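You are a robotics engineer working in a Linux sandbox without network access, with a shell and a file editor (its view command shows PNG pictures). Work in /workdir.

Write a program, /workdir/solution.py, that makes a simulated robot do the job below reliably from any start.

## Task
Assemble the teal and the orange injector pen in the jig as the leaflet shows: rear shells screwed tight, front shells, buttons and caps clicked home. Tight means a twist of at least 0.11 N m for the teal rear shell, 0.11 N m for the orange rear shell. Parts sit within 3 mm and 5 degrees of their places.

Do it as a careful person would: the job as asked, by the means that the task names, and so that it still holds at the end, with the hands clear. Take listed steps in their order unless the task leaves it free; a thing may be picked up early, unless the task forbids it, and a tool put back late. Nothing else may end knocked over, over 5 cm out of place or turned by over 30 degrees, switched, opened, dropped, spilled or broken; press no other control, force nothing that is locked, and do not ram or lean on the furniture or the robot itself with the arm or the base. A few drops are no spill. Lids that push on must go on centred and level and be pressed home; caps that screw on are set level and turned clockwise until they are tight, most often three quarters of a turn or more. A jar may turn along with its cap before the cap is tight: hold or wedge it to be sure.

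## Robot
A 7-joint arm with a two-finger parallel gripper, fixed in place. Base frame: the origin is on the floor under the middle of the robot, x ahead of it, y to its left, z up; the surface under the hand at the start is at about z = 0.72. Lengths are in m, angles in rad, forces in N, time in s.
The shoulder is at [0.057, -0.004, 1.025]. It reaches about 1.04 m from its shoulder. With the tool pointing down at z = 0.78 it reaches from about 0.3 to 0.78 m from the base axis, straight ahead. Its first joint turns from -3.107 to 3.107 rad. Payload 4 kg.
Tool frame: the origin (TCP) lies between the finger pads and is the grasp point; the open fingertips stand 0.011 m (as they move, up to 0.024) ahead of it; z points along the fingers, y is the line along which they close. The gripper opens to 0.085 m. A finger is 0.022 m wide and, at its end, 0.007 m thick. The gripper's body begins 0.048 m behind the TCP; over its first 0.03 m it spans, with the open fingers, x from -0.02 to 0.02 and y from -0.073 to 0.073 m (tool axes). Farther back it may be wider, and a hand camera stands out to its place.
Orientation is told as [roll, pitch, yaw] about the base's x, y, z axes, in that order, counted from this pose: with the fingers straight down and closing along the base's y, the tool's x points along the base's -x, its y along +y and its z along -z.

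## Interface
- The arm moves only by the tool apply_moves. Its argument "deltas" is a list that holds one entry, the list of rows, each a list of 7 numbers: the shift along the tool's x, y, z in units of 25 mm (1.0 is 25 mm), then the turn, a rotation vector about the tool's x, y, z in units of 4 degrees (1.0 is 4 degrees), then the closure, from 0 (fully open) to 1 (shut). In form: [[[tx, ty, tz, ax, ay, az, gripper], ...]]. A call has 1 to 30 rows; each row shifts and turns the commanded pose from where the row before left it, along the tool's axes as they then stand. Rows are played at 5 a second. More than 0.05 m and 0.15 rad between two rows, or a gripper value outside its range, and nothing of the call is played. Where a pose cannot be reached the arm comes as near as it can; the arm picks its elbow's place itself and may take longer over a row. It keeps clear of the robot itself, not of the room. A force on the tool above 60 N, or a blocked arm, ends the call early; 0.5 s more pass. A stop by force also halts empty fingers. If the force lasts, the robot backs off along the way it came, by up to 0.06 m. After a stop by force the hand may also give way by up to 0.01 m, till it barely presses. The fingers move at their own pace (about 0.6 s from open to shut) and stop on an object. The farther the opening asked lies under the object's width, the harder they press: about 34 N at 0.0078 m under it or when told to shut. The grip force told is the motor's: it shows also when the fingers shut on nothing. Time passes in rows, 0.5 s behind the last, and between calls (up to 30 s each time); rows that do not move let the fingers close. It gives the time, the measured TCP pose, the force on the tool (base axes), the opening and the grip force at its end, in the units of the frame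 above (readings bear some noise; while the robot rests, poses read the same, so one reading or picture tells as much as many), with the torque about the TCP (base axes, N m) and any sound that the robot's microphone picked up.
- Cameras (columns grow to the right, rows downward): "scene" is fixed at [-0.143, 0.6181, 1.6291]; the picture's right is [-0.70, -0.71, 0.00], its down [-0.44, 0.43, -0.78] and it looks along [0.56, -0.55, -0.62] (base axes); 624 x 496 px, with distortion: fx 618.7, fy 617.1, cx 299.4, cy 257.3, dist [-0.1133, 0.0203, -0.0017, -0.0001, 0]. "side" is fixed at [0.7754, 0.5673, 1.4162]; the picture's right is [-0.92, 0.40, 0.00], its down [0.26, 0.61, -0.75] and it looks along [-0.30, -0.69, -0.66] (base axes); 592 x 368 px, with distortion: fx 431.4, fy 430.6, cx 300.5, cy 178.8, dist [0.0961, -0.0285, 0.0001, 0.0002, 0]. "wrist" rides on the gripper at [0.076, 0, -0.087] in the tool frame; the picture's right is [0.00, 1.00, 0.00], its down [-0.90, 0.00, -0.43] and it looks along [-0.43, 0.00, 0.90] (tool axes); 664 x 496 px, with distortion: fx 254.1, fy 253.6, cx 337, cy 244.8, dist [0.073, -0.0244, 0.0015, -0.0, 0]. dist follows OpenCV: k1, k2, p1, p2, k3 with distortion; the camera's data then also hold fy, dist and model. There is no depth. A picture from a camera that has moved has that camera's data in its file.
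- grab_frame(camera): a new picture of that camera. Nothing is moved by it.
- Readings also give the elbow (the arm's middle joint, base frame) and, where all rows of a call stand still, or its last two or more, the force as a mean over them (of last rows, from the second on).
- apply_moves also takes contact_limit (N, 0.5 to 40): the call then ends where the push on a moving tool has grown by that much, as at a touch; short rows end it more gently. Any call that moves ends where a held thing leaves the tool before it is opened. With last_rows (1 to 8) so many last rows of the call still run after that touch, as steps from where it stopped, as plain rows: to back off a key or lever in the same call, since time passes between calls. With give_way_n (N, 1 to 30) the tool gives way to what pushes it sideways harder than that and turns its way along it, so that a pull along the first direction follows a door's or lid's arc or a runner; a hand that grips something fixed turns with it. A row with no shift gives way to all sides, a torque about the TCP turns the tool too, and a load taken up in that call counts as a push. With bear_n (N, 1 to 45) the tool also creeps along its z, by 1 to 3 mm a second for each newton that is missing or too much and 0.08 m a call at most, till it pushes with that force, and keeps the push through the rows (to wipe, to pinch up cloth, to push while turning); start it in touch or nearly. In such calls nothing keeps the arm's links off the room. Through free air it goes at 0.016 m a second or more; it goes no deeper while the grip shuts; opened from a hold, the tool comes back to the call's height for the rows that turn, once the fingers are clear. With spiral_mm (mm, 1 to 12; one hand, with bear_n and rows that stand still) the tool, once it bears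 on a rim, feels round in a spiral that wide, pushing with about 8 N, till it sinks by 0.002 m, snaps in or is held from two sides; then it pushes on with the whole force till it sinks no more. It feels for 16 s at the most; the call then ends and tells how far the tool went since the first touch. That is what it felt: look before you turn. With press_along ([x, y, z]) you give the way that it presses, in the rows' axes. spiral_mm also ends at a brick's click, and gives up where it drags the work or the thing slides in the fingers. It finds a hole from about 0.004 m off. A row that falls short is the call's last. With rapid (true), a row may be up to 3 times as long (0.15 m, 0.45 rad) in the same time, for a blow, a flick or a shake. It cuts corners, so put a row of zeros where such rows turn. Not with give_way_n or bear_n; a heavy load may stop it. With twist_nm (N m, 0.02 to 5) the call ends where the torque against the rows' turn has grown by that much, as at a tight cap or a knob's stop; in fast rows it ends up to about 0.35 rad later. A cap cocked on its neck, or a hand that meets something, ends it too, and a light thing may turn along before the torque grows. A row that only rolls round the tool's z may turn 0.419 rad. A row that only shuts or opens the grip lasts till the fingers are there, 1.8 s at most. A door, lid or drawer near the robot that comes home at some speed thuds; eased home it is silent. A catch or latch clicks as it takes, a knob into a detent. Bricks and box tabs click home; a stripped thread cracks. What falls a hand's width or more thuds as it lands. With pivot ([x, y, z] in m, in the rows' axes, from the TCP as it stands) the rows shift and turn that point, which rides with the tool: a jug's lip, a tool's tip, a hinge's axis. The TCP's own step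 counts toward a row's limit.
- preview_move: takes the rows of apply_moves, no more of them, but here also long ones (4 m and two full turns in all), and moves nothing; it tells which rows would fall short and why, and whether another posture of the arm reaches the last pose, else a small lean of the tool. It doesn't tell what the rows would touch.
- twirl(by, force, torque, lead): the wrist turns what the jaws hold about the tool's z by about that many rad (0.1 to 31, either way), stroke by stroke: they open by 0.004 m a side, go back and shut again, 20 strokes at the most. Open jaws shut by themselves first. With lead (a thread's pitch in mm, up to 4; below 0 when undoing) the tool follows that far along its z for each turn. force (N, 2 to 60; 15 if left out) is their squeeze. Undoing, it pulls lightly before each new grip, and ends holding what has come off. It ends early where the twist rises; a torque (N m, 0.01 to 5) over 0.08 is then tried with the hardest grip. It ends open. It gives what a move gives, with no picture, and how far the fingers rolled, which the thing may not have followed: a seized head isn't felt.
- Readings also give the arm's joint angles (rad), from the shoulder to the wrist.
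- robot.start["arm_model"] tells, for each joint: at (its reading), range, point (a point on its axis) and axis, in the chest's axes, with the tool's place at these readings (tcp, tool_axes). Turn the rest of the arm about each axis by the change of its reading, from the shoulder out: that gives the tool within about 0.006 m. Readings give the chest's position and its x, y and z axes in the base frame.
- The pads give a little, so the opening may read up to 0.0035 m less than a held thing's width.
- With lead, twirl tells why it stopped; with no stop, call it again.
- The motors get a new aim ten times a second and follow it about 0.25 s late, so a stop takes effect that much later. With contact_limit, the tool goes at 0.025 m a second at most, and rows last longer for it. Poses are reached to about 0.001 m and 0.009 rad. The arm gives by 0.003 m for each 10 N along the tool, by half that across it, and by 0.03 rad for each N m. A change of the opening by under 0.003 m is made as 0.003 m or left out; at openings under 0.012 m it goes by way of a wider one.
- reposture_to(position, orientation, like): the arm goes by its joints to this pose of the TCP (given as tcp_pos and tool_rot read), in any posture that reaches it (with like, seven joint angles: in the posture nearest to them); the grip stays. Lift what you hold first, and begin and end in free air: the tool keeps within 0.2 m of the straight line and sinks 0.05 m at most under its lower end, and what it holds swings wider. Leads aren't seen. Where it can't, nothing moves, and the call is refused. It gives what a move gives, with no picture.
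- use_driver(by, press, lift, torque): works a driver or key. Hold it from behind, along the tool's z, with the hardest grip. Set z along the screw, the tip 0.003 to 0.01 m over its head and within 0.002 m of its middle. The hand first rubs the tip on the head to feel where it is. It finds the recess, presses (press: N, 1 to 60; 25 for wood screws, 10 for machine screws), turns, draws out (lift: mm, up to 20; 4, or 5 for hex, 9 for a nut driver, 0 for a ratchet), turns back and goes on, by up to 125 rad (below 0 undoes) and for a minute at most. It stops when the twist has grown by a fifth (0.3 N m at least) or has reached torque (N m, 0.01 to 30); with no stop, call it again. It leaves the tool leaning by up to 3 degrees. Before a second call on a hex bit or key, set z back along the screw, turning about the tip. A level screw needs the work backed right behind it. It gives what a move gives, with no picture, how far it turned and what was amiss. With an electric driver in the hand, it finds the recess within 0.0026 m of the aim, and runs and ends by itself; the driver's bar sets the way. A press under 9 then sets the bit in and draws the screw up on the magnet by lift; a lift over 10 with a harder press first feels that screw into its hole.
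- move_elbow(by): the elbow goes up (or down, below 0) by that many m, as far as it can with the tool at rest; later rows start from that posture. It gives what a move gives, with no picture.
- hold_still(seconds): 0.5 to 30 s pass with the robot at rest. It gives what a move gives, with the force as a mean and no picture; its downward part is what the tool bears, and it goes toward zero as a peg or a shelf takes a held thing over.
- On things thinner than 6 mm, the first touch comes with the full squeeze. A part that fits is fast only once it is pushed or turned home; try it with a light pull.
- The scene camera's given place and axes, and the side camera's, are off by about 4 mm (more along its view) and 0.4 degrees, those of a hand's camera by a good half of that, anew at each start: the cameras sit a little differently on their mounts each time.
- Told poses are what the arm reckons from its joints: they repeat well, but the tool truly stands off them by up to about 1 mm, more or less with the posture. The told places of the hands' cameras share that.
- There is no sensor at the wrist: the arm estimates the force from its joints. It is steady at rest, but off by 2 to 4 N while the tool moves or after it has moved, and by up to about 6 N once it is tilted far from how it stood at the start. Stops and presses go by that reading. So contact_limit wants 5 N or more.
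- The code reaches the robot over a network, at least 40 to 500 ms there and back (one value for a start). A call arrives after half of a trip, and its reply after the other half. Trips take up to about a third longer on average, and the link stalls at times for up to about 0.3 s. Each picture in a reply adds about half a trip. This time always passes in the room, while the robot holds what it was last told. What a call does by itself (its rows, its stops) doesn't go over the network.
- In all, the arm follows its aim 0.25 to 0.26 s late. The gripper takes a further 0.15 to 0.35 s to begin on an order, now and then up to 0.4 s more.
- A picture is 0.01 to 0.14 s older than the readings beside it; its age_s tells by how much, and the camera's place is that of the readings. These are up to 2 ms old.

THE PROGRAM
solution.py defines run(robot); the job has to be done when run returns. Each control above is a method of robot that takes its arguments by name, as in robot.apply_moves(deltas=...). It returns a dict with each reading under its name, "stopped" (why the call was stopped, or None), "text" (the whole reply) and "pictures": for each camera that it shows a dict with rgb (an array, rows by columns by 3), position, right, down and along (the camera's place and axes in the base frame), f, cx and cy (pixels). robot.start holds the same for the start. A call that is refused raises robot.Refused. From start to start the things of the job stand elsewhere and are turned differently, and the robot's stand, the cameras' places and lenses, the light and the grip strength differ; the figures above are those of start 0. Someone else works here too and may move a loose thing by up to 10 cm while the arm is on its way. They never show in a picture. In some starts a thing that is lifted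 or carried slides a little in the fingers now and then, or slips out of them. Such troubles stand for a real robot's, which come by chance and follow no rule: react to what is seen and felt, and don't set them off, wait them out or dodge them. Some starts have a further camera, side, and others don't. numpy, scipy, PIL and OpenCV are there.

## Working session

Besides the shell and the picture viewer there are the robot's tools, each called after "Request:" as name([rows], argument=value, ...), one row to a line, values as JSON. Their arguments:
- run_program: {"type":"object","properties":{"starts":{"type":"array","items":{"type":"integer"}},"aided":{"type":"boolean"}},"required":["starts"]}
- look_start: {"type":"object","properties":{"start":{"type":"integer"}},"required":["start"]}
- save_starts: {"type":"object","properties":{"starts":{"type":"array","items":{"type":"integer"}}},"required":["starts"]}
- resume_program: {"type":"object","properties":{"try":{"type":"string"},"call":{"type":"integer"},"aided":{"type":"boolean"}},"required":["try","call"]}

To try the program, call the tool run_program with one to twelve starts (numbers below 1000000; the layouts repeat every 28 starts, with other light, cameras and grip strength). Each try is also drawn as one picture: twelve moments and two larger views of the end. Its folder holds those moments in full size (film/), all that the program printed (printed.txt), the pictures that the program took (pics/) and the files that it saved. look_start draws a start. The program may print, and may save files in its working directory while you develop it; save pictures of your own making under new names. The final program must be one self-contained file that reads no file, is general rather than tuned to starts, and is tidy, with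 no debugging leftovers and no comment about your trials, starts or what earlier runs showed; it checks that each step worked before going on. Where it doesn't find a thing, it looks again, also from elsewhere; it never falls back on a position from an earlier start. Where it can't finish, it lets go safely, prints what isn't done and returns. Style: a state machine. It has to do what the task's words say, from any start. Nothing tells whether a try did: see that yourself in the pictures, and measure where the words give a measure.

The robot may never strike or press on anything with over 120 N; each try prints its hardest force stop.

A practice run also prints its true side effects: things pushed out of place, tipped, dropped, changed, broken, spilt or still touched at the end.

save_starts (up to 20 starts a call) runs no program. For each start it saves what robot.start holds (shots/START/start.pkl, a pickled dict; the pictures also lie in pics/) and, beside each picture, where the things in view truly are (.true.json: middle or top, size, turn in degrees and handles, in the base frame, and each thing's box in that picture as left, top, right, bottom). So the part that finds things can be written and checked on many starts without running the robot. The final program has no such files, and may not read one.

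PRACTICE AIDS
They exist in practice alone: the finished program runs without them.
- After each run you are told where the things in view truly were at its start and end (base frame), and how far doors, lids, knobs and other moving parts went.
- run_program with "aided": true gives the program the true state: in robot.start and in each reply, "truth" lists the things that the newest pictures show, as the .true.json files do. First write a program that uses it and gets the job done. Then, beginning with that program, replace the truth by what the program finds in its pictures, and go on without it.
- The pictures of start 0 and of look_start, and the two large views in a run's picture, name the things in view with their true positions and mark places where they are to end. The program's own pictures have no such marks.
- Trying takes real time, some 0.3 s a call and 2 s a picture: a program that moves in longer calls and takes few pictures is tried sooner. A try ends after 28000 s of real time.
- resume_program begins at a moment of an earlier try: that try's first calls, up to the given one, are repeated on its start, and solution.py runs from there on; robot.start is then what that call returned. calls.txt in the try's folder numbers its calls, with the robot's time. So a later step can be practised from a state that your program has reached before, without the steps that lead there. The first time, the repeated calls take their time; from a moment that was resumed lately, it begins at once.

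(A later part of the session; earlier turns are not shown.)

```bash
cd /workdir && cat src/6_job.py
```

```text
# ---------------------------------------------------------------- the job

CLICKING = ("front shell", "trigger button", "safety cap")
THREAD = 6 * MM                             # how far a rear shell sinks as it is screwed on
TOLERANCE = 3 * MM
OVERWEIGHT = 4.5                            # N, far more than a part weighs
SQUEEZE = 9 * MM                            # how far under a part's width the fingers are told to close
ARCS = ((0.50, 0.85, 7, 0.0, -1.57), (0.70, 0.65, 6, 0.35, 0.0), (0.64, 0.65, 6, 0.0, 1.57))
PATIENCE = 30                               # the effort spent on one step at most: a move counts 1, a setback 3


class Job:
    """The state machine. Each state does one thing, checks it, and returns the state that follows."""

    def __init__(self, robot):
        self.arm, self.scene = Arm(robot), Scene()
        self.todo = [(kind, colour) for kind in PARTS for colour in COLOURS]
        self.move = self.held = None
        self.mounting = self.unsure = False
        self.surveys = self.effort = self.tare = 0

    def run(self):
        state = self.begin
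        while state:
            try:
                state = state()
            except (Setback, self.arm.robot.Refused) as trouble:
                print(f"Setback in state {state.__name__}: {trouble}")
                self.effort += 3
                state = self.recover if self.effort < PATIENCE else self.give_up

    # What the states share.

    @property
    def nest(self):
        return self.scene.nests[self.todo[0][1]]

    @property
    def pen(self):
        return self.scene.pens[self.todo[0][1]]

    @property
    def begun(self):
        """Whether the part whose turn it is sits on its pen already."""
        return bool(self.pen) and self.pen[-1].kind == self.todo[0][0]

    @property
    def holding(self):
        return self.held is not None and abs(self.arm.opening - self.move.width) < 3 * MM

    def seat(self):
        """The part whose turn it is, as it is to be let go."""
        seat = self.scene.seat(*self.todo[0])
        seat.base += (seat.kind == "rear shell") * THREAD * UP
        return seat

    def home(self):
        return 0.5, stance_of(self.arm.pose[None])[0, 1], 1.03, 0, 0, ARCS[0][4]

    def body(self, slip=SLIP):
        """Points on the hand and on what it holds, in the tool's frame."""
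        hand = hand_points(*sorted((round(self.arm.opening, 3), self.arm.aim_opening)))
        return np.r_[hand, load_points(self.held, slip)] if self.held else hand

    def above(self, pose, height):
        """The pose, raised or lowered till the hand and its load are just above a height."""
        return raised(pose, height + 10 * MM - placed(pose, self.body(0.0))[:, 2].min())

    def travel(self, pose):
        """Goes over everything to a pose, or to the lowest clear place above it."""
        self.arm.go(*Relief(self.scene).route(self.arm.aim, pose, self.body()))

    def look(self):
        view = self.arm.look(self.scene.mount)
        view.know_plates(self.scene.plates)
        return view

    def look_at(self, thing, earlier=()):
        """A close picture of a thing's upper end, from another side than the earlier ones."""
        relief, point = Relief(self.scene), np.r_[thing.centre[:2], thing.top - 10 * MM]
        self.arm.go(*relief.route(self.arm.aim, relief.viewpoint(point, self.arm.aim, self.body(), earlier), self.body()))
        return self.look()

    def look_round(self, thing):
        first = self.look_at(thing)
        return [first, self.look_at(thing, [first])]

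    def update_scene(self, views, least):
        """Takes stock of the table. The part whose turn it is counts as on its pen if it rates above least there."""
        if self.move and self.scene.is_seated(self.seat(), views, least):
            self.pen.append(self.seat())
        self.scene.take_stock(views)
        self.scene.map_clutter(views)

    def sight_held(self, view):
        """Finds out from a picture whether the held part has slid down in the fingers, or moved otherwise."""
        pose = self.arm.pose
        x, y, z = pose[:3, :3].T
        sinking = twists([4 * MM * UP, 0.8 * MM * x, 0.8 * MM * y], [0.015 * y])
        swinging = twists([4 * MM * x, 0.8 * MM * y, 4 * MM * z], [0.1 * y])
        guesses = []
        for sunk, moves, doubt in ((0, sinking, 0.0), (8, sinking, 0.1), (17, sinking, 0.1), (0, swinging, 0.15)):
            part = self.held.moved(raised(pose, -sunk * MM))
            share = fit([([part], moves)], [view], self.scene.things())[0]
            if moves is sinking:
                part = self.held.moved(raised(pose, part.base[2] - self.held.moved(pose).base[2]))
            guesses.append((share - doubt, part.moved(np.linalg.inv(pose))))
        seen = max(guesses, key=lambda guess: guess[0])[1]
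        seen.base[1] = seen.axis[1] = 0
        self.guesses = guesses
        if np.linalg.norm(seen.base - self.held.base) > 2 * MM:
            self.held = seen

    def sight_pen(self, view):
        """Corrects the place of the pen by a picture."""
        sharp = [thing for thing in [self.nest, *self.pen] if thing.colour]
        before = self.nest.base
        fit([(sharp, SLIDING)], [view], self.scene.things(*sharp) + ([self.held.moved(self.arm.pose)] if self.held else []))
        middle = (before + self.nest.base)[:2] / 2
        for thing in [self.nest, *self.pen]:
            thing.base = np.r_[middle, thing.base[2]]

    def over_pen(self, opening, rise, heading):
        """Brings the fingers over the pen; gives the pose at which their tips are that far above its nest's floor."""
        def pose():
            x, y, z = self.nest.base
            return pose_of((np.hypot(x, y), np.arctan2(y, x), z + rise + fingertip(opening), 0, 0, heading))

        self.travel(raised(pose(), 0.02))
        self.arm.grip(opening)
        self.sight_pen(self.look())
        self.arm.go(raised(pose(), 0.012))
        return pose()

    def touch(self, pose):
        """Lowers the fingertips onto the pen; gives how far above a pose they meet it."""
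        if not self.arm.feel(raised(pose, -8 * MM), 6):
            raise Setback(f"the {self.pen[-1]} is not felt")
        return self.arm.pose[2, 3] - pose[2, 3]

    def let_go(self):
        self.held = None
        if self.arm.opening > self.arm.aim_opening + 2 * MM:
            self.arm.grip(self.arm.opening + 8 * MM)

    def step_done(self):
        self.todo.pop(0)
        self.effort = 0
        return self.choose

    # The states.

    def begin(self):
        with suppress(self.arm.robot.Refused):
            self.arm.unfold(self.home())
        self.arm.grip(STROKE)
        return self.survey

    def survey(self):
        """Takes pictures along three arcs over the table, from other places each time, and finds things in them."""
        scene, side = self.scene, (1 if self.arm.pose[1, 3] > 0 else -1) * (1 + 0.12 * (self.surveys % 3))
        views, relief = [], Relief(scene)
        self.surveys += 1
        for distance, span, count, lean, heading in ARCS:
            for bearing in np.linspace(span, -span, count) * side:
                pose = pose_of((distance, bearing, 0.94, lean, 0, -heading * (-1) ** self.surveys))
                self.arm.go(*relief.route(self.arm.aim, pose, self.body()))
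                views.append(self.arm.look(scene.mount))
            side = -side
        if len(scene.plates) < 3 and not scene.lay_out(views):
            raise Setback("the trays and the jig are not found")
        scene.follow_trays(views)
        for colour in COLOURS:
            views += self.look_round([scene.nests[colour], *scene.pens[colour]][-1])
        for view in views:
            view.know_plates(scene.plates)
        if self.begun:
            self.pen.pop()
        self.update_scene(views, MATCH)
        for part in [part for part in scene.loose if not part.upright or scene.recognise(part, views) < SURE]:
            views += self.look_round(part)
        self.update_scene(views, STILL_THERE)
        self.unsure = False
        return self.choose

    def choose(self):
        """Plans what comes next: the part whose turn it is to its seat, or else a part out of the way."""
        if not self.todo:
            return self.finish
        self.effort += 1
        if self.effort > PATIENCE:
            return self.give_up
        if self.unsure:
            return self.recover
        seat = self.seat()
        if self.begun:
            return self.screw if seat.kind == "rear shell" else self.press
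        if not any(part.name == seat.name for part in self.scene.loose):
            raise Setback(f"the {seat} is not found")
        self.move = next_move(self.scene, seat)
        if not self.move:
            raise Setback(f"no way to bring the {seat} to its seat is open")
        self.mounting = self.move.goal is seat
        return self.approach

    def approach(self):
        """Goes over the part and makes sure, from two heights, that it is still there.

        A spring shows no sharp rim, so it takes pictures from its sides as well to place it."""
        move, part = self.move, self.move.part
        self.arm.grip(move.pick.opening)
        planned, views = part.centre, self.look_round(part) if part.kind == "spring" else []
        self.travel(move.pick.pose)
        for last in (False, True):
            views.append(self.look())
            if self.scene.recognise(part, views) < STILL_THERE:
                self.scene.forget(part)
                raise Setback(f"the {part} is not where it was")
            if np.linalg.norm(part.centre - planned) > 3 * MM:
                return self.choose
            if not last:
                self.arm.go(self.above(aligned(move.pick.pose, move.grip, part), part.top))
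        return self.grasp

    def grasp(self):
        move, arm = self.move, self.arm
        self.tare = arm.force[2]
        if arm.feel(aligned(move.pick.pose, move.grip, move.part), 10):
            raise Setback(f"the hand met something at the {move.part}")
        arm.grip(move.width - SQUEEZE)
        self.scene.forget(move.part)
        self.held = move.part.moved(np.linalg.inv(arm.pose))
        self.held.base[1] = self.held.axis[1] = 0
        if not self.holding:
            raise Setback(f"the {move.part} is not gripped")
        return self.lift

    def lift(self):
        """Raises the part a little and weighs it. One that is wedged brings its tray along, and is set down again."""
        start = self.arm.pose
        for height in (15 * MM, 30 * MM, 45 * MM):
            self.arm.go(raised(start, height))
            if self.tare - self.arm.force[2] < OVERWEIGHT:
                return self.carry
        self.arm.go(start)
        self.let_go()
        self.effort += PATIENCE // 4
        raise Setback(f"the {self.move.part} is stuck fast")

    def carry(self):
        self.travel(self.move.place.pose)
        return self.line_up

    def line_up(self):
        """Sees how the part lies in the fingers and where the pen stands, and brings the one over the other."""
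        move = self.move
        for _ in range(2):
            if not self.holding:
                raise Setback(f"the {move.part} has left the fingers")
            view, entry = self.look(), move.goal.top if not move.goal.upright else move.goal.base[2] + 16 * MM
            if move.part.kind != "spring":
                self.sight_held(view)
            if self.mounting:
                self.sight_pen(view)
                move.goal.base[:2], entry = self.nest.base[:2], [self.nest, *self.pen][-1].top
            self.arm.go(self.above(aligned(move.place.pose, self.held, move.goal), entry))
        return self.insert

    def insert(self):
        """Lowers the part till it is felt to rest; one that is caught on a rim feels round for its way in."""
        move, arm = self.move, self.arm
        pose = raised(aligned(move.place.pose, self.held, move.goal), move.place.drop)
        allowed = 20 * MM if not self.mounting else 5 * MM if move.part.kind == "trigger button" else 8 * MM
        arm.heard = ""
        arm.feel(raised(pose, 0.0 if move.place.drop else -3 * MM), 8)
        for _ in range(3 * self.mounting):
            height = arm.pose[2, 3] - pose[2, 3]
            if height < allowed or not self.holding:
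                break
            arm.bear([], 8, spiral_mm=3)
            arm.feel(raised(arm.aim, pose[2, 3] - arm.aim[2, 3] - 1 * MM), 8)
            if arm.pose[2, 3] - pose[2, 3] > height - 5 * MM:
                break
        if not self.holding:
            raise Setback(f"the {move.part} has left the fingers")
        if arm.pose[2, 3] - pose[2, 3] > allowed:
            raise Setback(f"the {move.part} is caught above its place")
        return self.release

    def release(self):
        move = self.move
        self.arm.grip(move.place.opening)
        self.held = None
        self.arm.go(self.above(self.arm.aim, move.goal.top + move.place.drop))
        return self.check

    def check(self):
        """Looks, from a second side if need be, whether the part that was let go is in its place."""
        part, views = self.move.goal, []
        (self.pen if self.mounting else self.scene.loose).append(part)
        for least in (MATCH, STILL_THERE if self.mounting else MATCH):
            views.append(self.look_at(part, views))
            seen = part.moved(np.eye(4))
            if self.scene.recognise(seen, views, SINKING if self.mounting else None, part) > least:
                break
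        else:
            self.scene.forget(part)
            raise Setback(f"the {part} is not seen where it was let go")
        if not self.mounting:
            part.base, part.axis = seen.base, seen.axis
            return self.choose
        loose = part.kind == "rear shell" or (part.kind in CLICKING and "snap" not in self.arm.heard)
        return self.choose if loose or seen.base[2] - part.base[2] > TOLERANCE else self.step_done()

    def press(self):
        """Feels with shut fingers how high the part sits, and presses one that clicks till it is heard to."""
        arm, part = self.arm, self.pen[-1]
        pose = self.over_pen(0.0, SEATS[part.kind] + part.shape.length, stance_of(arm.aim[None])[0, 5])
        height = self.touch(pose)
        if part.kind in CLICKING and height < 2 * TOLERANCE:
            for force in (14, 26, 34):
                if "snap" not in arm.heard:
                    arm.bear([], force)
            arm.go(raised(pose, 12 * MM))
            height = self.touch(pose)
        arm.go(raised(pose, 0.02))
        if abs(height) > TOLERANCE:
            raise Setback(f"the {part} sits {height / MM:.0f} mm off its seat")
        return self.step_done()

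    def screw(self):
        """Turns the rear shell by its stub while the fingertips bear on its shoulder, which holds the pen in its nest.

        It is tight when it is down and a second whole stroke under the firmest push no longer sinks it: the pen
        has then slipped in its nest, which takes more than the twist that is asked for."""
        arm, shell = self.arm, self.pen[-1]
        stub, heading, firm = 2 * shell.shape.radii[-1], 2.6, 0
        pose = self.over_pen(stub + 7 * MM, SEATS[shell.kind] + shell.shape.bottoms[-1], heading)
        height = self.touch(pose)
        for _ in range(9):
            if not -TOLERANCE < height < THREAD + TOLERANCE:
                break
            arm.grip(0.0)
            if abs(arm.opening - stub) > 2.5 * MM:
                raise Setback(f"the stub of the {shell} is not gripped")
            force = 12 if height > 4.5 * MM else 25 if height > 2.6 * MM else 38
            firm += arm.bear(arm.rolled(2 * heading), force, twist_nm=0.6) and force == 38
            arm.grip(stub + 7 * MM)
            arm.go(raised(arm.aim, 20 * MM))
            arm.play(arm.rolled(stance_of(arm.aim[None])[0, 5] - heading))
            arm.go(raised(pose, height + 11 * MM))
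            before, height = height, self.touch(pose)
            if firm > 1 and force == 38 and abs(before - height) < 0.7 * MM:
                arm.go(raised(pose, 0.025))
                shell.base = self.scene.seat(*self.todo[0]).base
                return self.step_done()
        raise Setback(f"the {shell} does not screw down")

    def recover(self):
        """Puts down a part that is still held; else gets clear, to look everything over."""
        self.unsure = True
        self.arm.play([self.arm.aim])
        if self.holding:
            self.move = Relief(self.scene).put_aside(self.move, self.arm.pose, self.held)
            self.mounting = False
            return self.carry
        self.let_go()
        self.travel(pose_of(self.home()))
        return self.begin

    def finish(self):
        with suppress(Setback, self.arm.robot.Refused):
            self.travel(pose_of(self.home()))
        print("Both pens are assembled.")

    def give_up(self):
        with suppress(Setback, self.arm.robot.Refused):
            if self.holding:
                pose = Relief(self.scene).put_aside(self.move, self.arm.pose, self.held).place.pose
                self.travel(pose)
                self.arm.feel(raised(pose, -3 * MM), 8)
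        with suppress(Setback, self.arm.robot.Refused):
            self.let_go()
            self.travel(pose_of(self.home()))
        print("Not done:", ", ".join(f"{kind} of the {colour} pen" for kind, colour in self.todo))


def run(robot):
    Job(robot).run()
```

```bash
cd /workdir && cat src/5_plan.py src/4_arm.py
```

```text
# ---------------------------------------------------------------- planning

MARGINS = (2, 4, 8, 14)                     # mm of room at the sides of the hand, from the least to plenty
CROWDING = np.array([0, 2.5, 1.0, 0.5])     # what it costs to lack each of them
SLACKS = dict(zip(PARTS, np.array([6, 12, 30, 8, 10, 8, 2, 4]) * MM))   # how far above its seat a part may be let go
CRUISE = PLATE + 88 * MM                    # above any standing part, even one that has been moved
SLIP = 22 * MM                              # room under a carried part, in case it slides in the fingers
TILTS = np.radians([0, 10, 20, 30, 40, 50, 60, 75, 90, 105, 120])    # between the fingers and a held part's axis
DEPTHS = np.array([3.5, 5.5, 8, 11, 15]) * MM                        # of that axis, behind the fingertips' corner
SPINS = frame(turn(np.multiply.outer(np.arange(24) * np.pi / 12, UP)), np.zeros(3))


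@lru_cache(None)
def hand_points(closed, opened):
    """Points on the surface of the hand, with the fingers anywhere between two openings."""
    both = np.array([hand_boxes(closed), hand_boxes(opened)])
    points = []
    for low, high in zip(both[:, :, 0].min(0), both[:, :, 1].max(0)):
        gap = 3.5 * MM if high[2] > -12 * MM else 9 * MM
        ticks = [np.linspace(a, b, int((b - a) / gap) + 2) for a, b in zip(low, high)]
        block = np.stack(np.meshgrid(*ticks), -1).reshape(-1, 3)
        points.append(block[((block == low) | (block == high)).any(1)])
    return np.concatenate(points)


@lru_cache(None)
def grasps(kind):
    """The ways to hold a part: the tool's poses in the part's frame, the widths, and the costs upright and lying."""
    shape, found = SHAPES[kind], []
    frail = 3 * MM if kind == "spring" else 0.0         # its last coils give no hold
    along = np.arange(frail + 0.25 * MM, shape.length - frail, 0.5 * MM)
    radii = shape.radii[np.searchsorted(shape.tops, along)]
    skin = Thing(kind, None, np.zeros(3), UP).skin(3 * MM)
    skin, tip = skin[skin[:, 1] >= 0], fingertip(2 * shape.radius)
    for tilt, side, depth, height in product(TILTS, (1, -1), DEPTHS, np.linspace(-6 * MM, shape.length + 6 * MM, 32)):
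        axis = np.array([side * np.sin(tilt), 0, -np.cos(tilt)])
        normal = np.array([side * np.cos(tilt), 0, np.sin(tilt)])
        base = np.array([np.sign(normal[0]) * 11 * MM, 0, tip]) - depth * normal - height * axis
        x, _, z = (base + along[:, None] * axis).T
        inset = np.minimum.reduce([11 * MM - abs(x), tip - z, z - tip + 37.5 * MM])
        radius = radii[inset > 0].max(initial=0)
        touch = (inset > 0) & (radii > radius - 0.1 * MM)
        hold = inset[touch].max(initial=0)
        if hold < 2.8 * MM or (tilt == 0 and side < 0):
            continue
        part = frame(np.c_[np.cross((0, 1, 0), axis), (0, 1, 0), axis], base)
        boxes = hand_boxes(2 * radius) + np.array([(-2.5, 0.2, -2.5), (2.5, 0, 2.5)]) * MM
        boxes, points = boxes[boxes[:, 1, 1] > 0], placed(part, skin)[:, None]
        if ((points > boxes[:, 0]) & (points < boxes[:, 1])).all(-1).any():
            continue
        contact = 0.5 * MM * touch.sum()
        cost = (6 * ramp(hold, 11 * MM, 2 * MM) + 4 * ramp(hold, 6 * MM, 3 * MM) + 2 * ramp(contact, 20 * MM, 0)
                + abs(x[touch].mean()) / (8 * MM))
        lever = abs(along[touch].mean() - shape.length / 2) / contact
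        found.append((np.linalg.inv(part), 2 * radius, cost, cost + lever))
    return [np.array(column) for column in zip(*found)]


def load_points(held, slip=SLIP):
    """Points on a held part, where it lies in the tool's frame and where it may slide to."""
    skin = held.skin(6 * MM)
    return np.r_[skin, skin + slip * held.axis * np.sign(held.axis[2])]


def aligned(pose, held, goal):
    """The pose, next to the given one, at which a thing that lies in the tool's frame comes to lie on a goal."""
    axes = turn(np.cross(pose[:3, :3] @ held.axis, goal.axis)) @ pose[:3, :3]
    return frame(axes, goal.base - axes @ held.base)


@dataclass
class Spot:
    """Where the hand takes or leaves a part: its pose, its opening, and how far above its place the part is let go."""
    pose: np.ndarray
    opening: float
    drop: float


@dataclass
class Move:
    """How a part gets to a goal; grip is the part as it is to lie in the tool's frame."""
    part: Thing
    goal: Thing
    grip: Thing
    width: float
    pick: Spot
    place: Spot


class Relief:
    """The height of everything on the table, widened by each of the MARGINS."""

    def __init__(self, scene, *but):
        clutter = np.kron(scene.clutter, np.ones((round(CLUTTER_CELL / MM),) * 2, np.float32))
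        corners = np.array([(1, 1), (1, -1), (-1, -1), (-1, 1)])
        patches = [(PLATE, plate.place(corners * plate.half)) for plate in scene.plates]
        patches += [(hull[:, 2].max() + 0.5 * MM, hull[:, :2]) for thing in scene.things(*but) for hull in thing.hulls()]
        layers = [np.zeros_like(clutter)]
        for z, points in sorted(patches, key=lambda patch: patch[0]):
            cv2.fillConvexPoly(layers[0], cv2.convexHull(np.int32((points - AREA[0])[:, ::-1] / MM)), float(z))
        layers[0] = np.maximum(layers[0], clutter)
        for widening in np.diff(np.r_[0, MARGINS]):
            layers.append(cv2.dilate(layers[-1], disc(widening)))
        self.heights = np.stack(layers[1:], -1)
        self.vacant = cv2.distanceTransform(np.uint8((layers[0] < TABLE + MM) & cv2.resize(
            np.uint8(scene.table), clutter.shape[::-1], interpolation=cv2.INTER_NEAREST)), cv2.DIST_L2, 5) * MM

    def rise(self, poses, points, floor=TABLE):
        """How far each pose has to rise till the points that ride with it are clear, for each margin."""
        at = placed(poses, points)
        i, j = np.moveaxis(np.int32((at[..., :2] - AREA[0]) / MM).clip(0, np.array(self.vacant.shape) - 1), -1, 0)
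        return (np.maximum(self.heights[i, j], floor) - at[..., 2:]).max(1) + 1.5 * MM

    def overhead(self, poses, points):
        """How far each pose has to rise to pass well over everything."""
        return (self.rise(poses, points, CRUISE)[:, 2] + 9 * MM).clip(0)

    def route(self, start, end, points):
        """Legs that lead from one pose up, across, and down to the end, or as near to it from above as is clear."""
        a, b = stance_of(np.array([start, end]))
        t = np.linspace(0, 1, 2 + int(max(np.linalg.norm(end[:3, 3] - start[:3, 3]) / 0.01, abs(b - a)[3:].max() / 0.08)))
        for bow in (0, 0.05, 0.1, 0.2):
            stances = a + t[:, None] * (b - a)
            stances[:, 0] -= bow * np.sin(np.pi * t)
            poses = pose_of(stances)
            least = stances[:, 2] + self.overhead(poses, points)
            wrist = wrist_of(poses)
            most = stances[:, 2] - wrist[:, 2] + np.sqrt(((REACH + 3 * MM) ** 2 - (wrist[:, :2] ** 2).sum(1)).clip(0))
            if (least < most).all():
                break
        stances[:, 2] = np.maximum(np.minimum(least.max(), most), least)
        poses = pose_of(stances)
        return poses[0], poses[1:], raised(end, least[-1] - b[2])

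    def crowding(self, poses, points, slack):
        """What it costs that each pose lacks room, and how far it has to stay above where it should be."""
        rise = self.rise(poses, points)
        drop = rise[:, 0].clip(0)
        cost = (rise > drop[:, None]) @ CROWDING + 1.5 * ramp(rise[:, 0], -4 * MM, 0) + (drop > 0) * (4 + drop / (4 * MM))
        return np.where(drop > slack, np.inf, cost), drop

    def best_spot(self, poses, strains, grip, width, slack, least):
        """The best of the poses for a hand that grips a part at that width, if one costs under least, and its cost."""
        spot, load = None, load_points(grip)
        for room, extra in ((12 * MM, 0.0), (7 * MM, 1.5)):
            opening = max(width + room, 2 * grip.shape.radius + 4 * MM)
            points = hand_points(width, opening)
            bounds = extra + strains + self.crowding(poses, points[points[:, 2] > 21 * MM], slack)[0]
            for i in np.argsort(bounds):
                if bounds[i] >= least:
                    break
                pose = poses[i:i + 1]
                (cost,), (drop,) = self.crowding(pose, points, slack)
                if extra + strains[i] + cost < least:
                    cost += extra + max(strains[i], strain(raised(pose, self.overhead(pose, np.r_[points, load])))[0])
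                    if cost < least:
                        least, spot = cost, Spot(raised(pose[0], drop), opening, drop)
        return spot, least

    def plan(self, part, goal, slack=0.0):
        """The best way to take a part and to bring it to a goal, or None."""
        tools, widths, upright, lying = grasps(part.kind)
        own = upright if min(abs(part.axis[2]), abs(goal.axis[2])) > 0.9 else lying
        poses = np.array([part.pose, goal.pose])[:, None, None] @ SPINS @ tools[:, None]
        lifts = (CRUISE - np.array([part.base[2], goal.base[2]])).clip(0.02)[:, None, None]
        strains = np.maximum(*(strain(p.reshape(-1, 4, 4)) for p in (poses, raised(poses, lifts)))).reshape(poses.shape[:3])
        bounds = own + strains.min(2).sum(0)
        least, move = np.inf, None
        for i in np.argsort(bounds):
            if bounds[i] >= least:
                break
            grip = Thing(part.kind, part.colour, np.zeros(3), UP).moved(np.linalg.inv(tools[i]))
            pick, taking = self.best_spot(poses[0, i], strains[0, i], grip, widths[i], 0, least - own[i] - strains[1, i].min())
            if pick:
                place, leaving = self.best_spot(poses[1, i], strains[1, i], grip, widths[i], slack, least - own[i] - taking)
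                if place:
                    least, move = own[i] + taking + leaving, Move(part, goal, grip, widths[i], pick, place)
        self.cost = least
        return move

    def put_aside(self, move, pose, held):
        """The move, changed so that the part that is held at a pose goes to a free place, or else back."""
        part = held.moved(pose)
        for goal in self.asides(part):
            poses = goal.pose @ SPINS @ np.linalg.inv(part.pose) @ pose
            place, _ = self.best_spot(poses, strain(poses), held, move.width, 0, np.inf)
            if place:
                return replace(move, goal=goal, place=place)
        return replace(move, goal=move.part, place=move.pick)

    def asides(self, part):
        """The ways in which a part can be put on a free place of the table: upright, or lying ready to be stood up."""
        xy = grid(5 * MM)
        merit = (np.minimum(self.vacant[2::5, 2::5], 0.08) - 0.03 * np.linalg.norm(xy - part.centre[:2], axis=-1)
                 - (abs(np.linalg.norm(xy, axis=-1) - 0.53) - 0.08).clip(0))
        place = np.r_[xy[np.unravel_index(merit.argmax(), merit.shape)], TABLE]
        standing = Thing(part.kind, part.colour, place, UP)
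        if not part.upright or np.linalg.norm(place - part.base) > 20 * MM:
            yield standing
        for angle in () if part.upright else (1.6, -1.6, 0.8, -0.8, 2.4, -2.4, 0):
            axis = level(np.arctan2(place[1], place[0]) + angle)
            lying = Thing(part.kind, part.colour, place + part.shape.radius * UP - axis * part.shape.length / 2, axis)
            if self.plan(lying, standing):
                yield lying

    def viewpoint(self, point, start, points, earlier):
        """A pose near the start that shows a point at a slant, beside the fingers, and not as earlier views do."""
        bearing = np.arctan2(point[1], point[0])
        axes = pose_of([(0, bearing, 0, lean, 0, heading) for lean in (0, 0.3, 0.6) for heading in np.linspace(-2.4, 2.4, 17)])
        poses = np.concatenate([frame(axes[:, :3, :3], point) @ frame(np.eye(3), np.array([-20, side, -25]) * MM)
                                for side in (-110, 110)])
        rise = self.overhead(poses, points)
        poses = raised(poses, rise)
        cost = (strain(poses) + 20 * rise + 4 * np.linalg.norm(poses[:, :3, 3] - start[:3, 3], axis=1)
                + 0.7 * abs(stance_of(poses) - stance_of(start[None]))[:, 3:].max(1))
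        for view in earlier:
            cost += 8 * ramp(np.linalg.norm(placed(poses, CAMERA[None])[:, 0] - view.eye, axis=1), 0.22, 0)
        return poses[cost.argmin()]


def first_move(scene, part, seat=None, without=()):
    """A move that brings a part to a seat, or else aside, as if some other parts were not there; or None."""
    relief = Relief(scene, part, *without)
    if seat:
        return relief.plan(part, seat, SLACKS[part.kind])
    return next(filter(None, (relief.plan(part, goal) for goal in relief.asides(part))), None)


def next_move(scene, seat):
    """The move that brings a seat nearer to being filled, or None.

    Parts that have fallen over, or that a growing pen would shut in, are stood on a free place first."""
    def distance(part, *others):
        return min(np.linalg.norm((part.centre - other.centre)[:2]) for other in others)

    awkward = [part for part in scene.loose
               if not part.upright or distance(part, *scene.nests.values()) < 55 * MM + SEATS[part.kind] / 4]
    parts = awkward or [part for part in scene.loose if part.name == seat.name]
    parts.sort(key=lambda part: distance(part, seat))
    for goal in (None,) if awkward else (seat, None):
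        for part in parts:
            if move := first_move(scene, part, goal):
                return move
        for part in parts:
            around = [other for other in scene.loose if other is not part and distance(other, part, goal or part) < 0.12]
            if around and first_move(scene, part, goal, around):
                for other in sorted(around, key=lambda other: distance(other, part, goal or part)):
                    if move := first_move(scene, other):
                        return move
    return None


# ---------------------------------------------------------------- the arm

SHOULDER = np.array([0.06, 0.0, 1.025])
UPPER_ARM, FOREARM, HAND = 0.4208, 0.3143, 0.3095
REACH = 0.722                               # from the shoulder to the wrist, with the elbow still a little bent
STROKE = 85 * MM
GIVE = 0.7 * MM                             # how far the arm yields to each newton from below
SPLAY = 0.13                                # how far outward it then yields, as a share of that
TOLD_ZERO = np.diag([-1.0, 1.0, -1.0])      # the tool's axes when roll, pitch and yaw read 0
CAMERA_AHEAD = np.diag([1.0, -1.0, -1.0])


class Setback(Exception):
    """A step did not go as it should."""


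def pose_of(stances):
    """The tool's poses for stances: (distance, bearing, height, lean outward, lean to the left, heading).

    A stance is told from the robot's axis. At heading 0 the camera is on the far side of the hand."""
    distance, bearing, height, out, left, heading = np.moveaxis(np.array(stances, float), -1, 0)
    axes = (turn(np.multiply.outer(bearing, UP)) @ turn(np.stack([left, -out, 0 * out], -1))
            @ turn(np.multiply.outer(heading, UP)) @ CAMERA_AHEAD)
    return frame(axes, at_height(distance[..., None] * level(bearing)[..., :2], height))


def stance_of(poses):
    x, y, z = poses[:, :3, 3].T
    bearing = np.arctan2(y, x)
    axes = turn(-bearing[:, None] * UP) @ poses[:, :3, :3] @ CAMERA_AHEAD
    lean = unit(np.cross(UP, axes[:, :, 2])) * np.arccos(axes[:, 2, 2:].clip(-1, 1))
    twist = turn(-lean) @ axes
    return np.c_[np.hypot(x, y), bearing, z, -lean[:, 1], lean[:, 0], np.arctan2(twist[:, 1, 0], twist[:, 0, 0])]


def wrist_of(poses):
    return poses[:, :3, 3] - HAND * poses[:, :3, 2] - SHOULDER


def strain(poses):
    """How awkward each pose is for the arm; infinite where the arm cannot take it."""
    stance, wrist = stance_of(poses), wrist_of(poses)
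    lean, heading, span = np.hypot(stance[:, 3], stance[:, 4]), stance[:, 5], np.linalg.norm(wrist, axis=1)
    way = unit(wrist)
    along = ((UPPER_ARM ** 2 - FOREARM ** 2 + span ** 2) / (2 * span)).clip(-UPPER_ARM, UPPER_ARM)[:, None]
    forearm = unit(wrist - along * way - np.sqrt(UPPER_ARM ** 2 - along ** 2) * unit(UP - way * way[:, 2:]))
    bend = np.arccos((forearm * poses[:, :3, 2]).sum(1).clip(-1, 1))
    downward = (np.cross(forearm, poses[:, :3, 2]) * unit(np.cross(UP, way))).sum(1)
    possible = (span > 0.29) & (span < REACH) & (lean < 1.1) & (bend < 1.9) & (abs(heading) < 2.7)
    cost = 1.5 * lean + 2 * lean ** 2 + 0.15 * heading ** 2 + ramp(span, 0.68, REACH) + 6 * ramp(downward, 0.3, -0.3)
    return np.where(possible, cost, np.inf)


def paced(poses, shift=45 * MM, spin=0.13):
    """Poses along the way through the given ones, a row apart, that start and end gently."""
    turns = Rotation.from_matrix(poses[:, :3, :3])
    steps = np.maximum(np.linalg.norm(np.diff(poses[:, :3, 3], axis=0), axis=1) / shift,
                       (turns[:-1].inv() * turns[1:]).magnitude() / spin)
    marks = np.r_[0, np.cumsum(steps + 1e-9)]
    sizes = np.ones(int(marks[-1] + 2))
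    sizes[[0, -1]] = 0.5
    at = (np.cumsum(sizes) / sizes.sum() * marks[-1]).clip(0, marks[-1])
    return list(frame(Slerp(marks, turns)(at).as_matrix(), np.array([np.interp(at, marks, x) for x in poses[:, :3, 3].T]).T))


class Arm:
    """Turns poses into rows, and keeps the newest readings."""

    def __init__(self, robot):
        self.robot = robot
        self.heard = ""
        self.read(robot.start)
        self.aim, self.aim_opening = self.pose, STROKE

    def read(self, reply):
        self.pose = frame(Rotation.from_euler("xyz", reply["tool_rot"]).as_matrix() @ TOLD_ZERO, reply["tcp_pos"])
        self.opening = reply["width"]
        self.stopped = reply["stopped"] or ("out of reach" if "out of reach" in reply["text"] else None)
        self.force, self.joints = np.array(reply["contact_force"]), reply["joint angles"]
        self.heard += str(reply.get("heard", ""))

    def play(self, poses, **options):
        """Goes through the poses, one in each row; False if a call was stopped."""
        rows, closure = [], float(np.clip(1 - self.aim_opening / STROKE, 0, 1))
        for pose in poses:
            step, self.aim = np.linalg.inv(self.aim) @ pose, pose
            spin = Rotation.from_matrix(step[:3, :3]).as_rotvec(degrees=True)
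            rows.append(np.r_[step[:3, 3] / (25 * MM), spin / 4, closure].tolist())
        for first in range(0, len(rows), 30):
            self.read(self.robot.apply_moves(deltas=[rows[first:first + 30]], **options))
            if self.stopped:
                self.aim = self.pose
                return False
        return True

    def go(self, *legs):
        """Moves through free air along legs of poses, and comes to rest at the end of the last."""
        poses = [self.aim]
        for leg in legs:
            leg = np.concatenate([poses[-1][None], np.reshape(leg, (-1, 4, 4))])
            poses += paced(leg) if np.ptp(leg, axis=0).max() > 1e-4 else []
        if not self.play(poses[1:] + poses[-1:]):
            raise Setback(f"the arm was stopped ({self.stopped})")
        self.settle()

    def settle(self):
        """Draws the reckoned aim toward the measured pose, so that the two cannot drift apart."""
        miss = self.pose[:3, 3] - self.aim[:3, 3]
        spin = Rotation.from_matrix(self.pose[:3, :3] @ self.aim[:3, :3].T).as_rotvec()
        share = 0.3 if np.linalg.norm(miss) < 2 * MM and np.linalg.norm(spin) < 0.015 else 1.0
        self.aim = frame(turn(share * spin) @ self.aim[:3, :3], self.aim[:3, 3] + share * miss)

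    def feel(self, pose, limit):
        """Moves straight toward a pose; True if it met a force of the limit on the way."""
        return not self.play(paced(np.array([self.aim, pose])), contact_limit=limit)

    def bear(self, poses, force, **options):
        """Builds up a downward push, keeps it through the poses, and takes it off; False if the call was stopped."""
        way = -UP - SPLAY * unit(self.aim[:3, 3] * (1, 1, 0))
        through = self.play([self.aim] * 8 + list(poses), bear_n=force,
                            press_along=(unit(way) @ self.aim[:3, :3]).tolist(), **options)
        back = -way * GIVE * max(self.force[2] - 2, 0)
        self.play([frame(self.aim[:3, :3], self.aim[:3, 3] + back)] * 2)
        self.aim = self.pose
        return through

    def rolled(self, angle):
        """Poses, a row apart, that roll the tool about its own axis."""
        steps = np.linspace(0, angle, 2 + int(abs(angle) / 0.41))[1:]
        return list(self.aim @ frame(turn(steps[:, None] * UP), np.zeros(3)))

    def grip(self, opening):
        self.aim_opening = opening
        self.play([self.aim])

    def unfold(self, stance):
        """Goes by the joints to a stance, with the elbow up."""
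        pose = pose_of(stance)
        angles = Rotation.from_matrix(pose[:3, :3] @ TOLD_ZERO).as_euler("xyz")
        self.read(self.robot.reposture_to(position=pose[:3, 3].tolist(), orientation=angles.tolist(),
                                          like=[float(stance[1]), 0.4, 0.0, 1.4, 0.0, 1.3, float(stance[5])]))
        self.aim = self.pose

    def look(self, mount):
        return View(self.robot.grab_frame(camera="wrist")["pictures"]["wrist"], self.pose, self.opening, mount)
```

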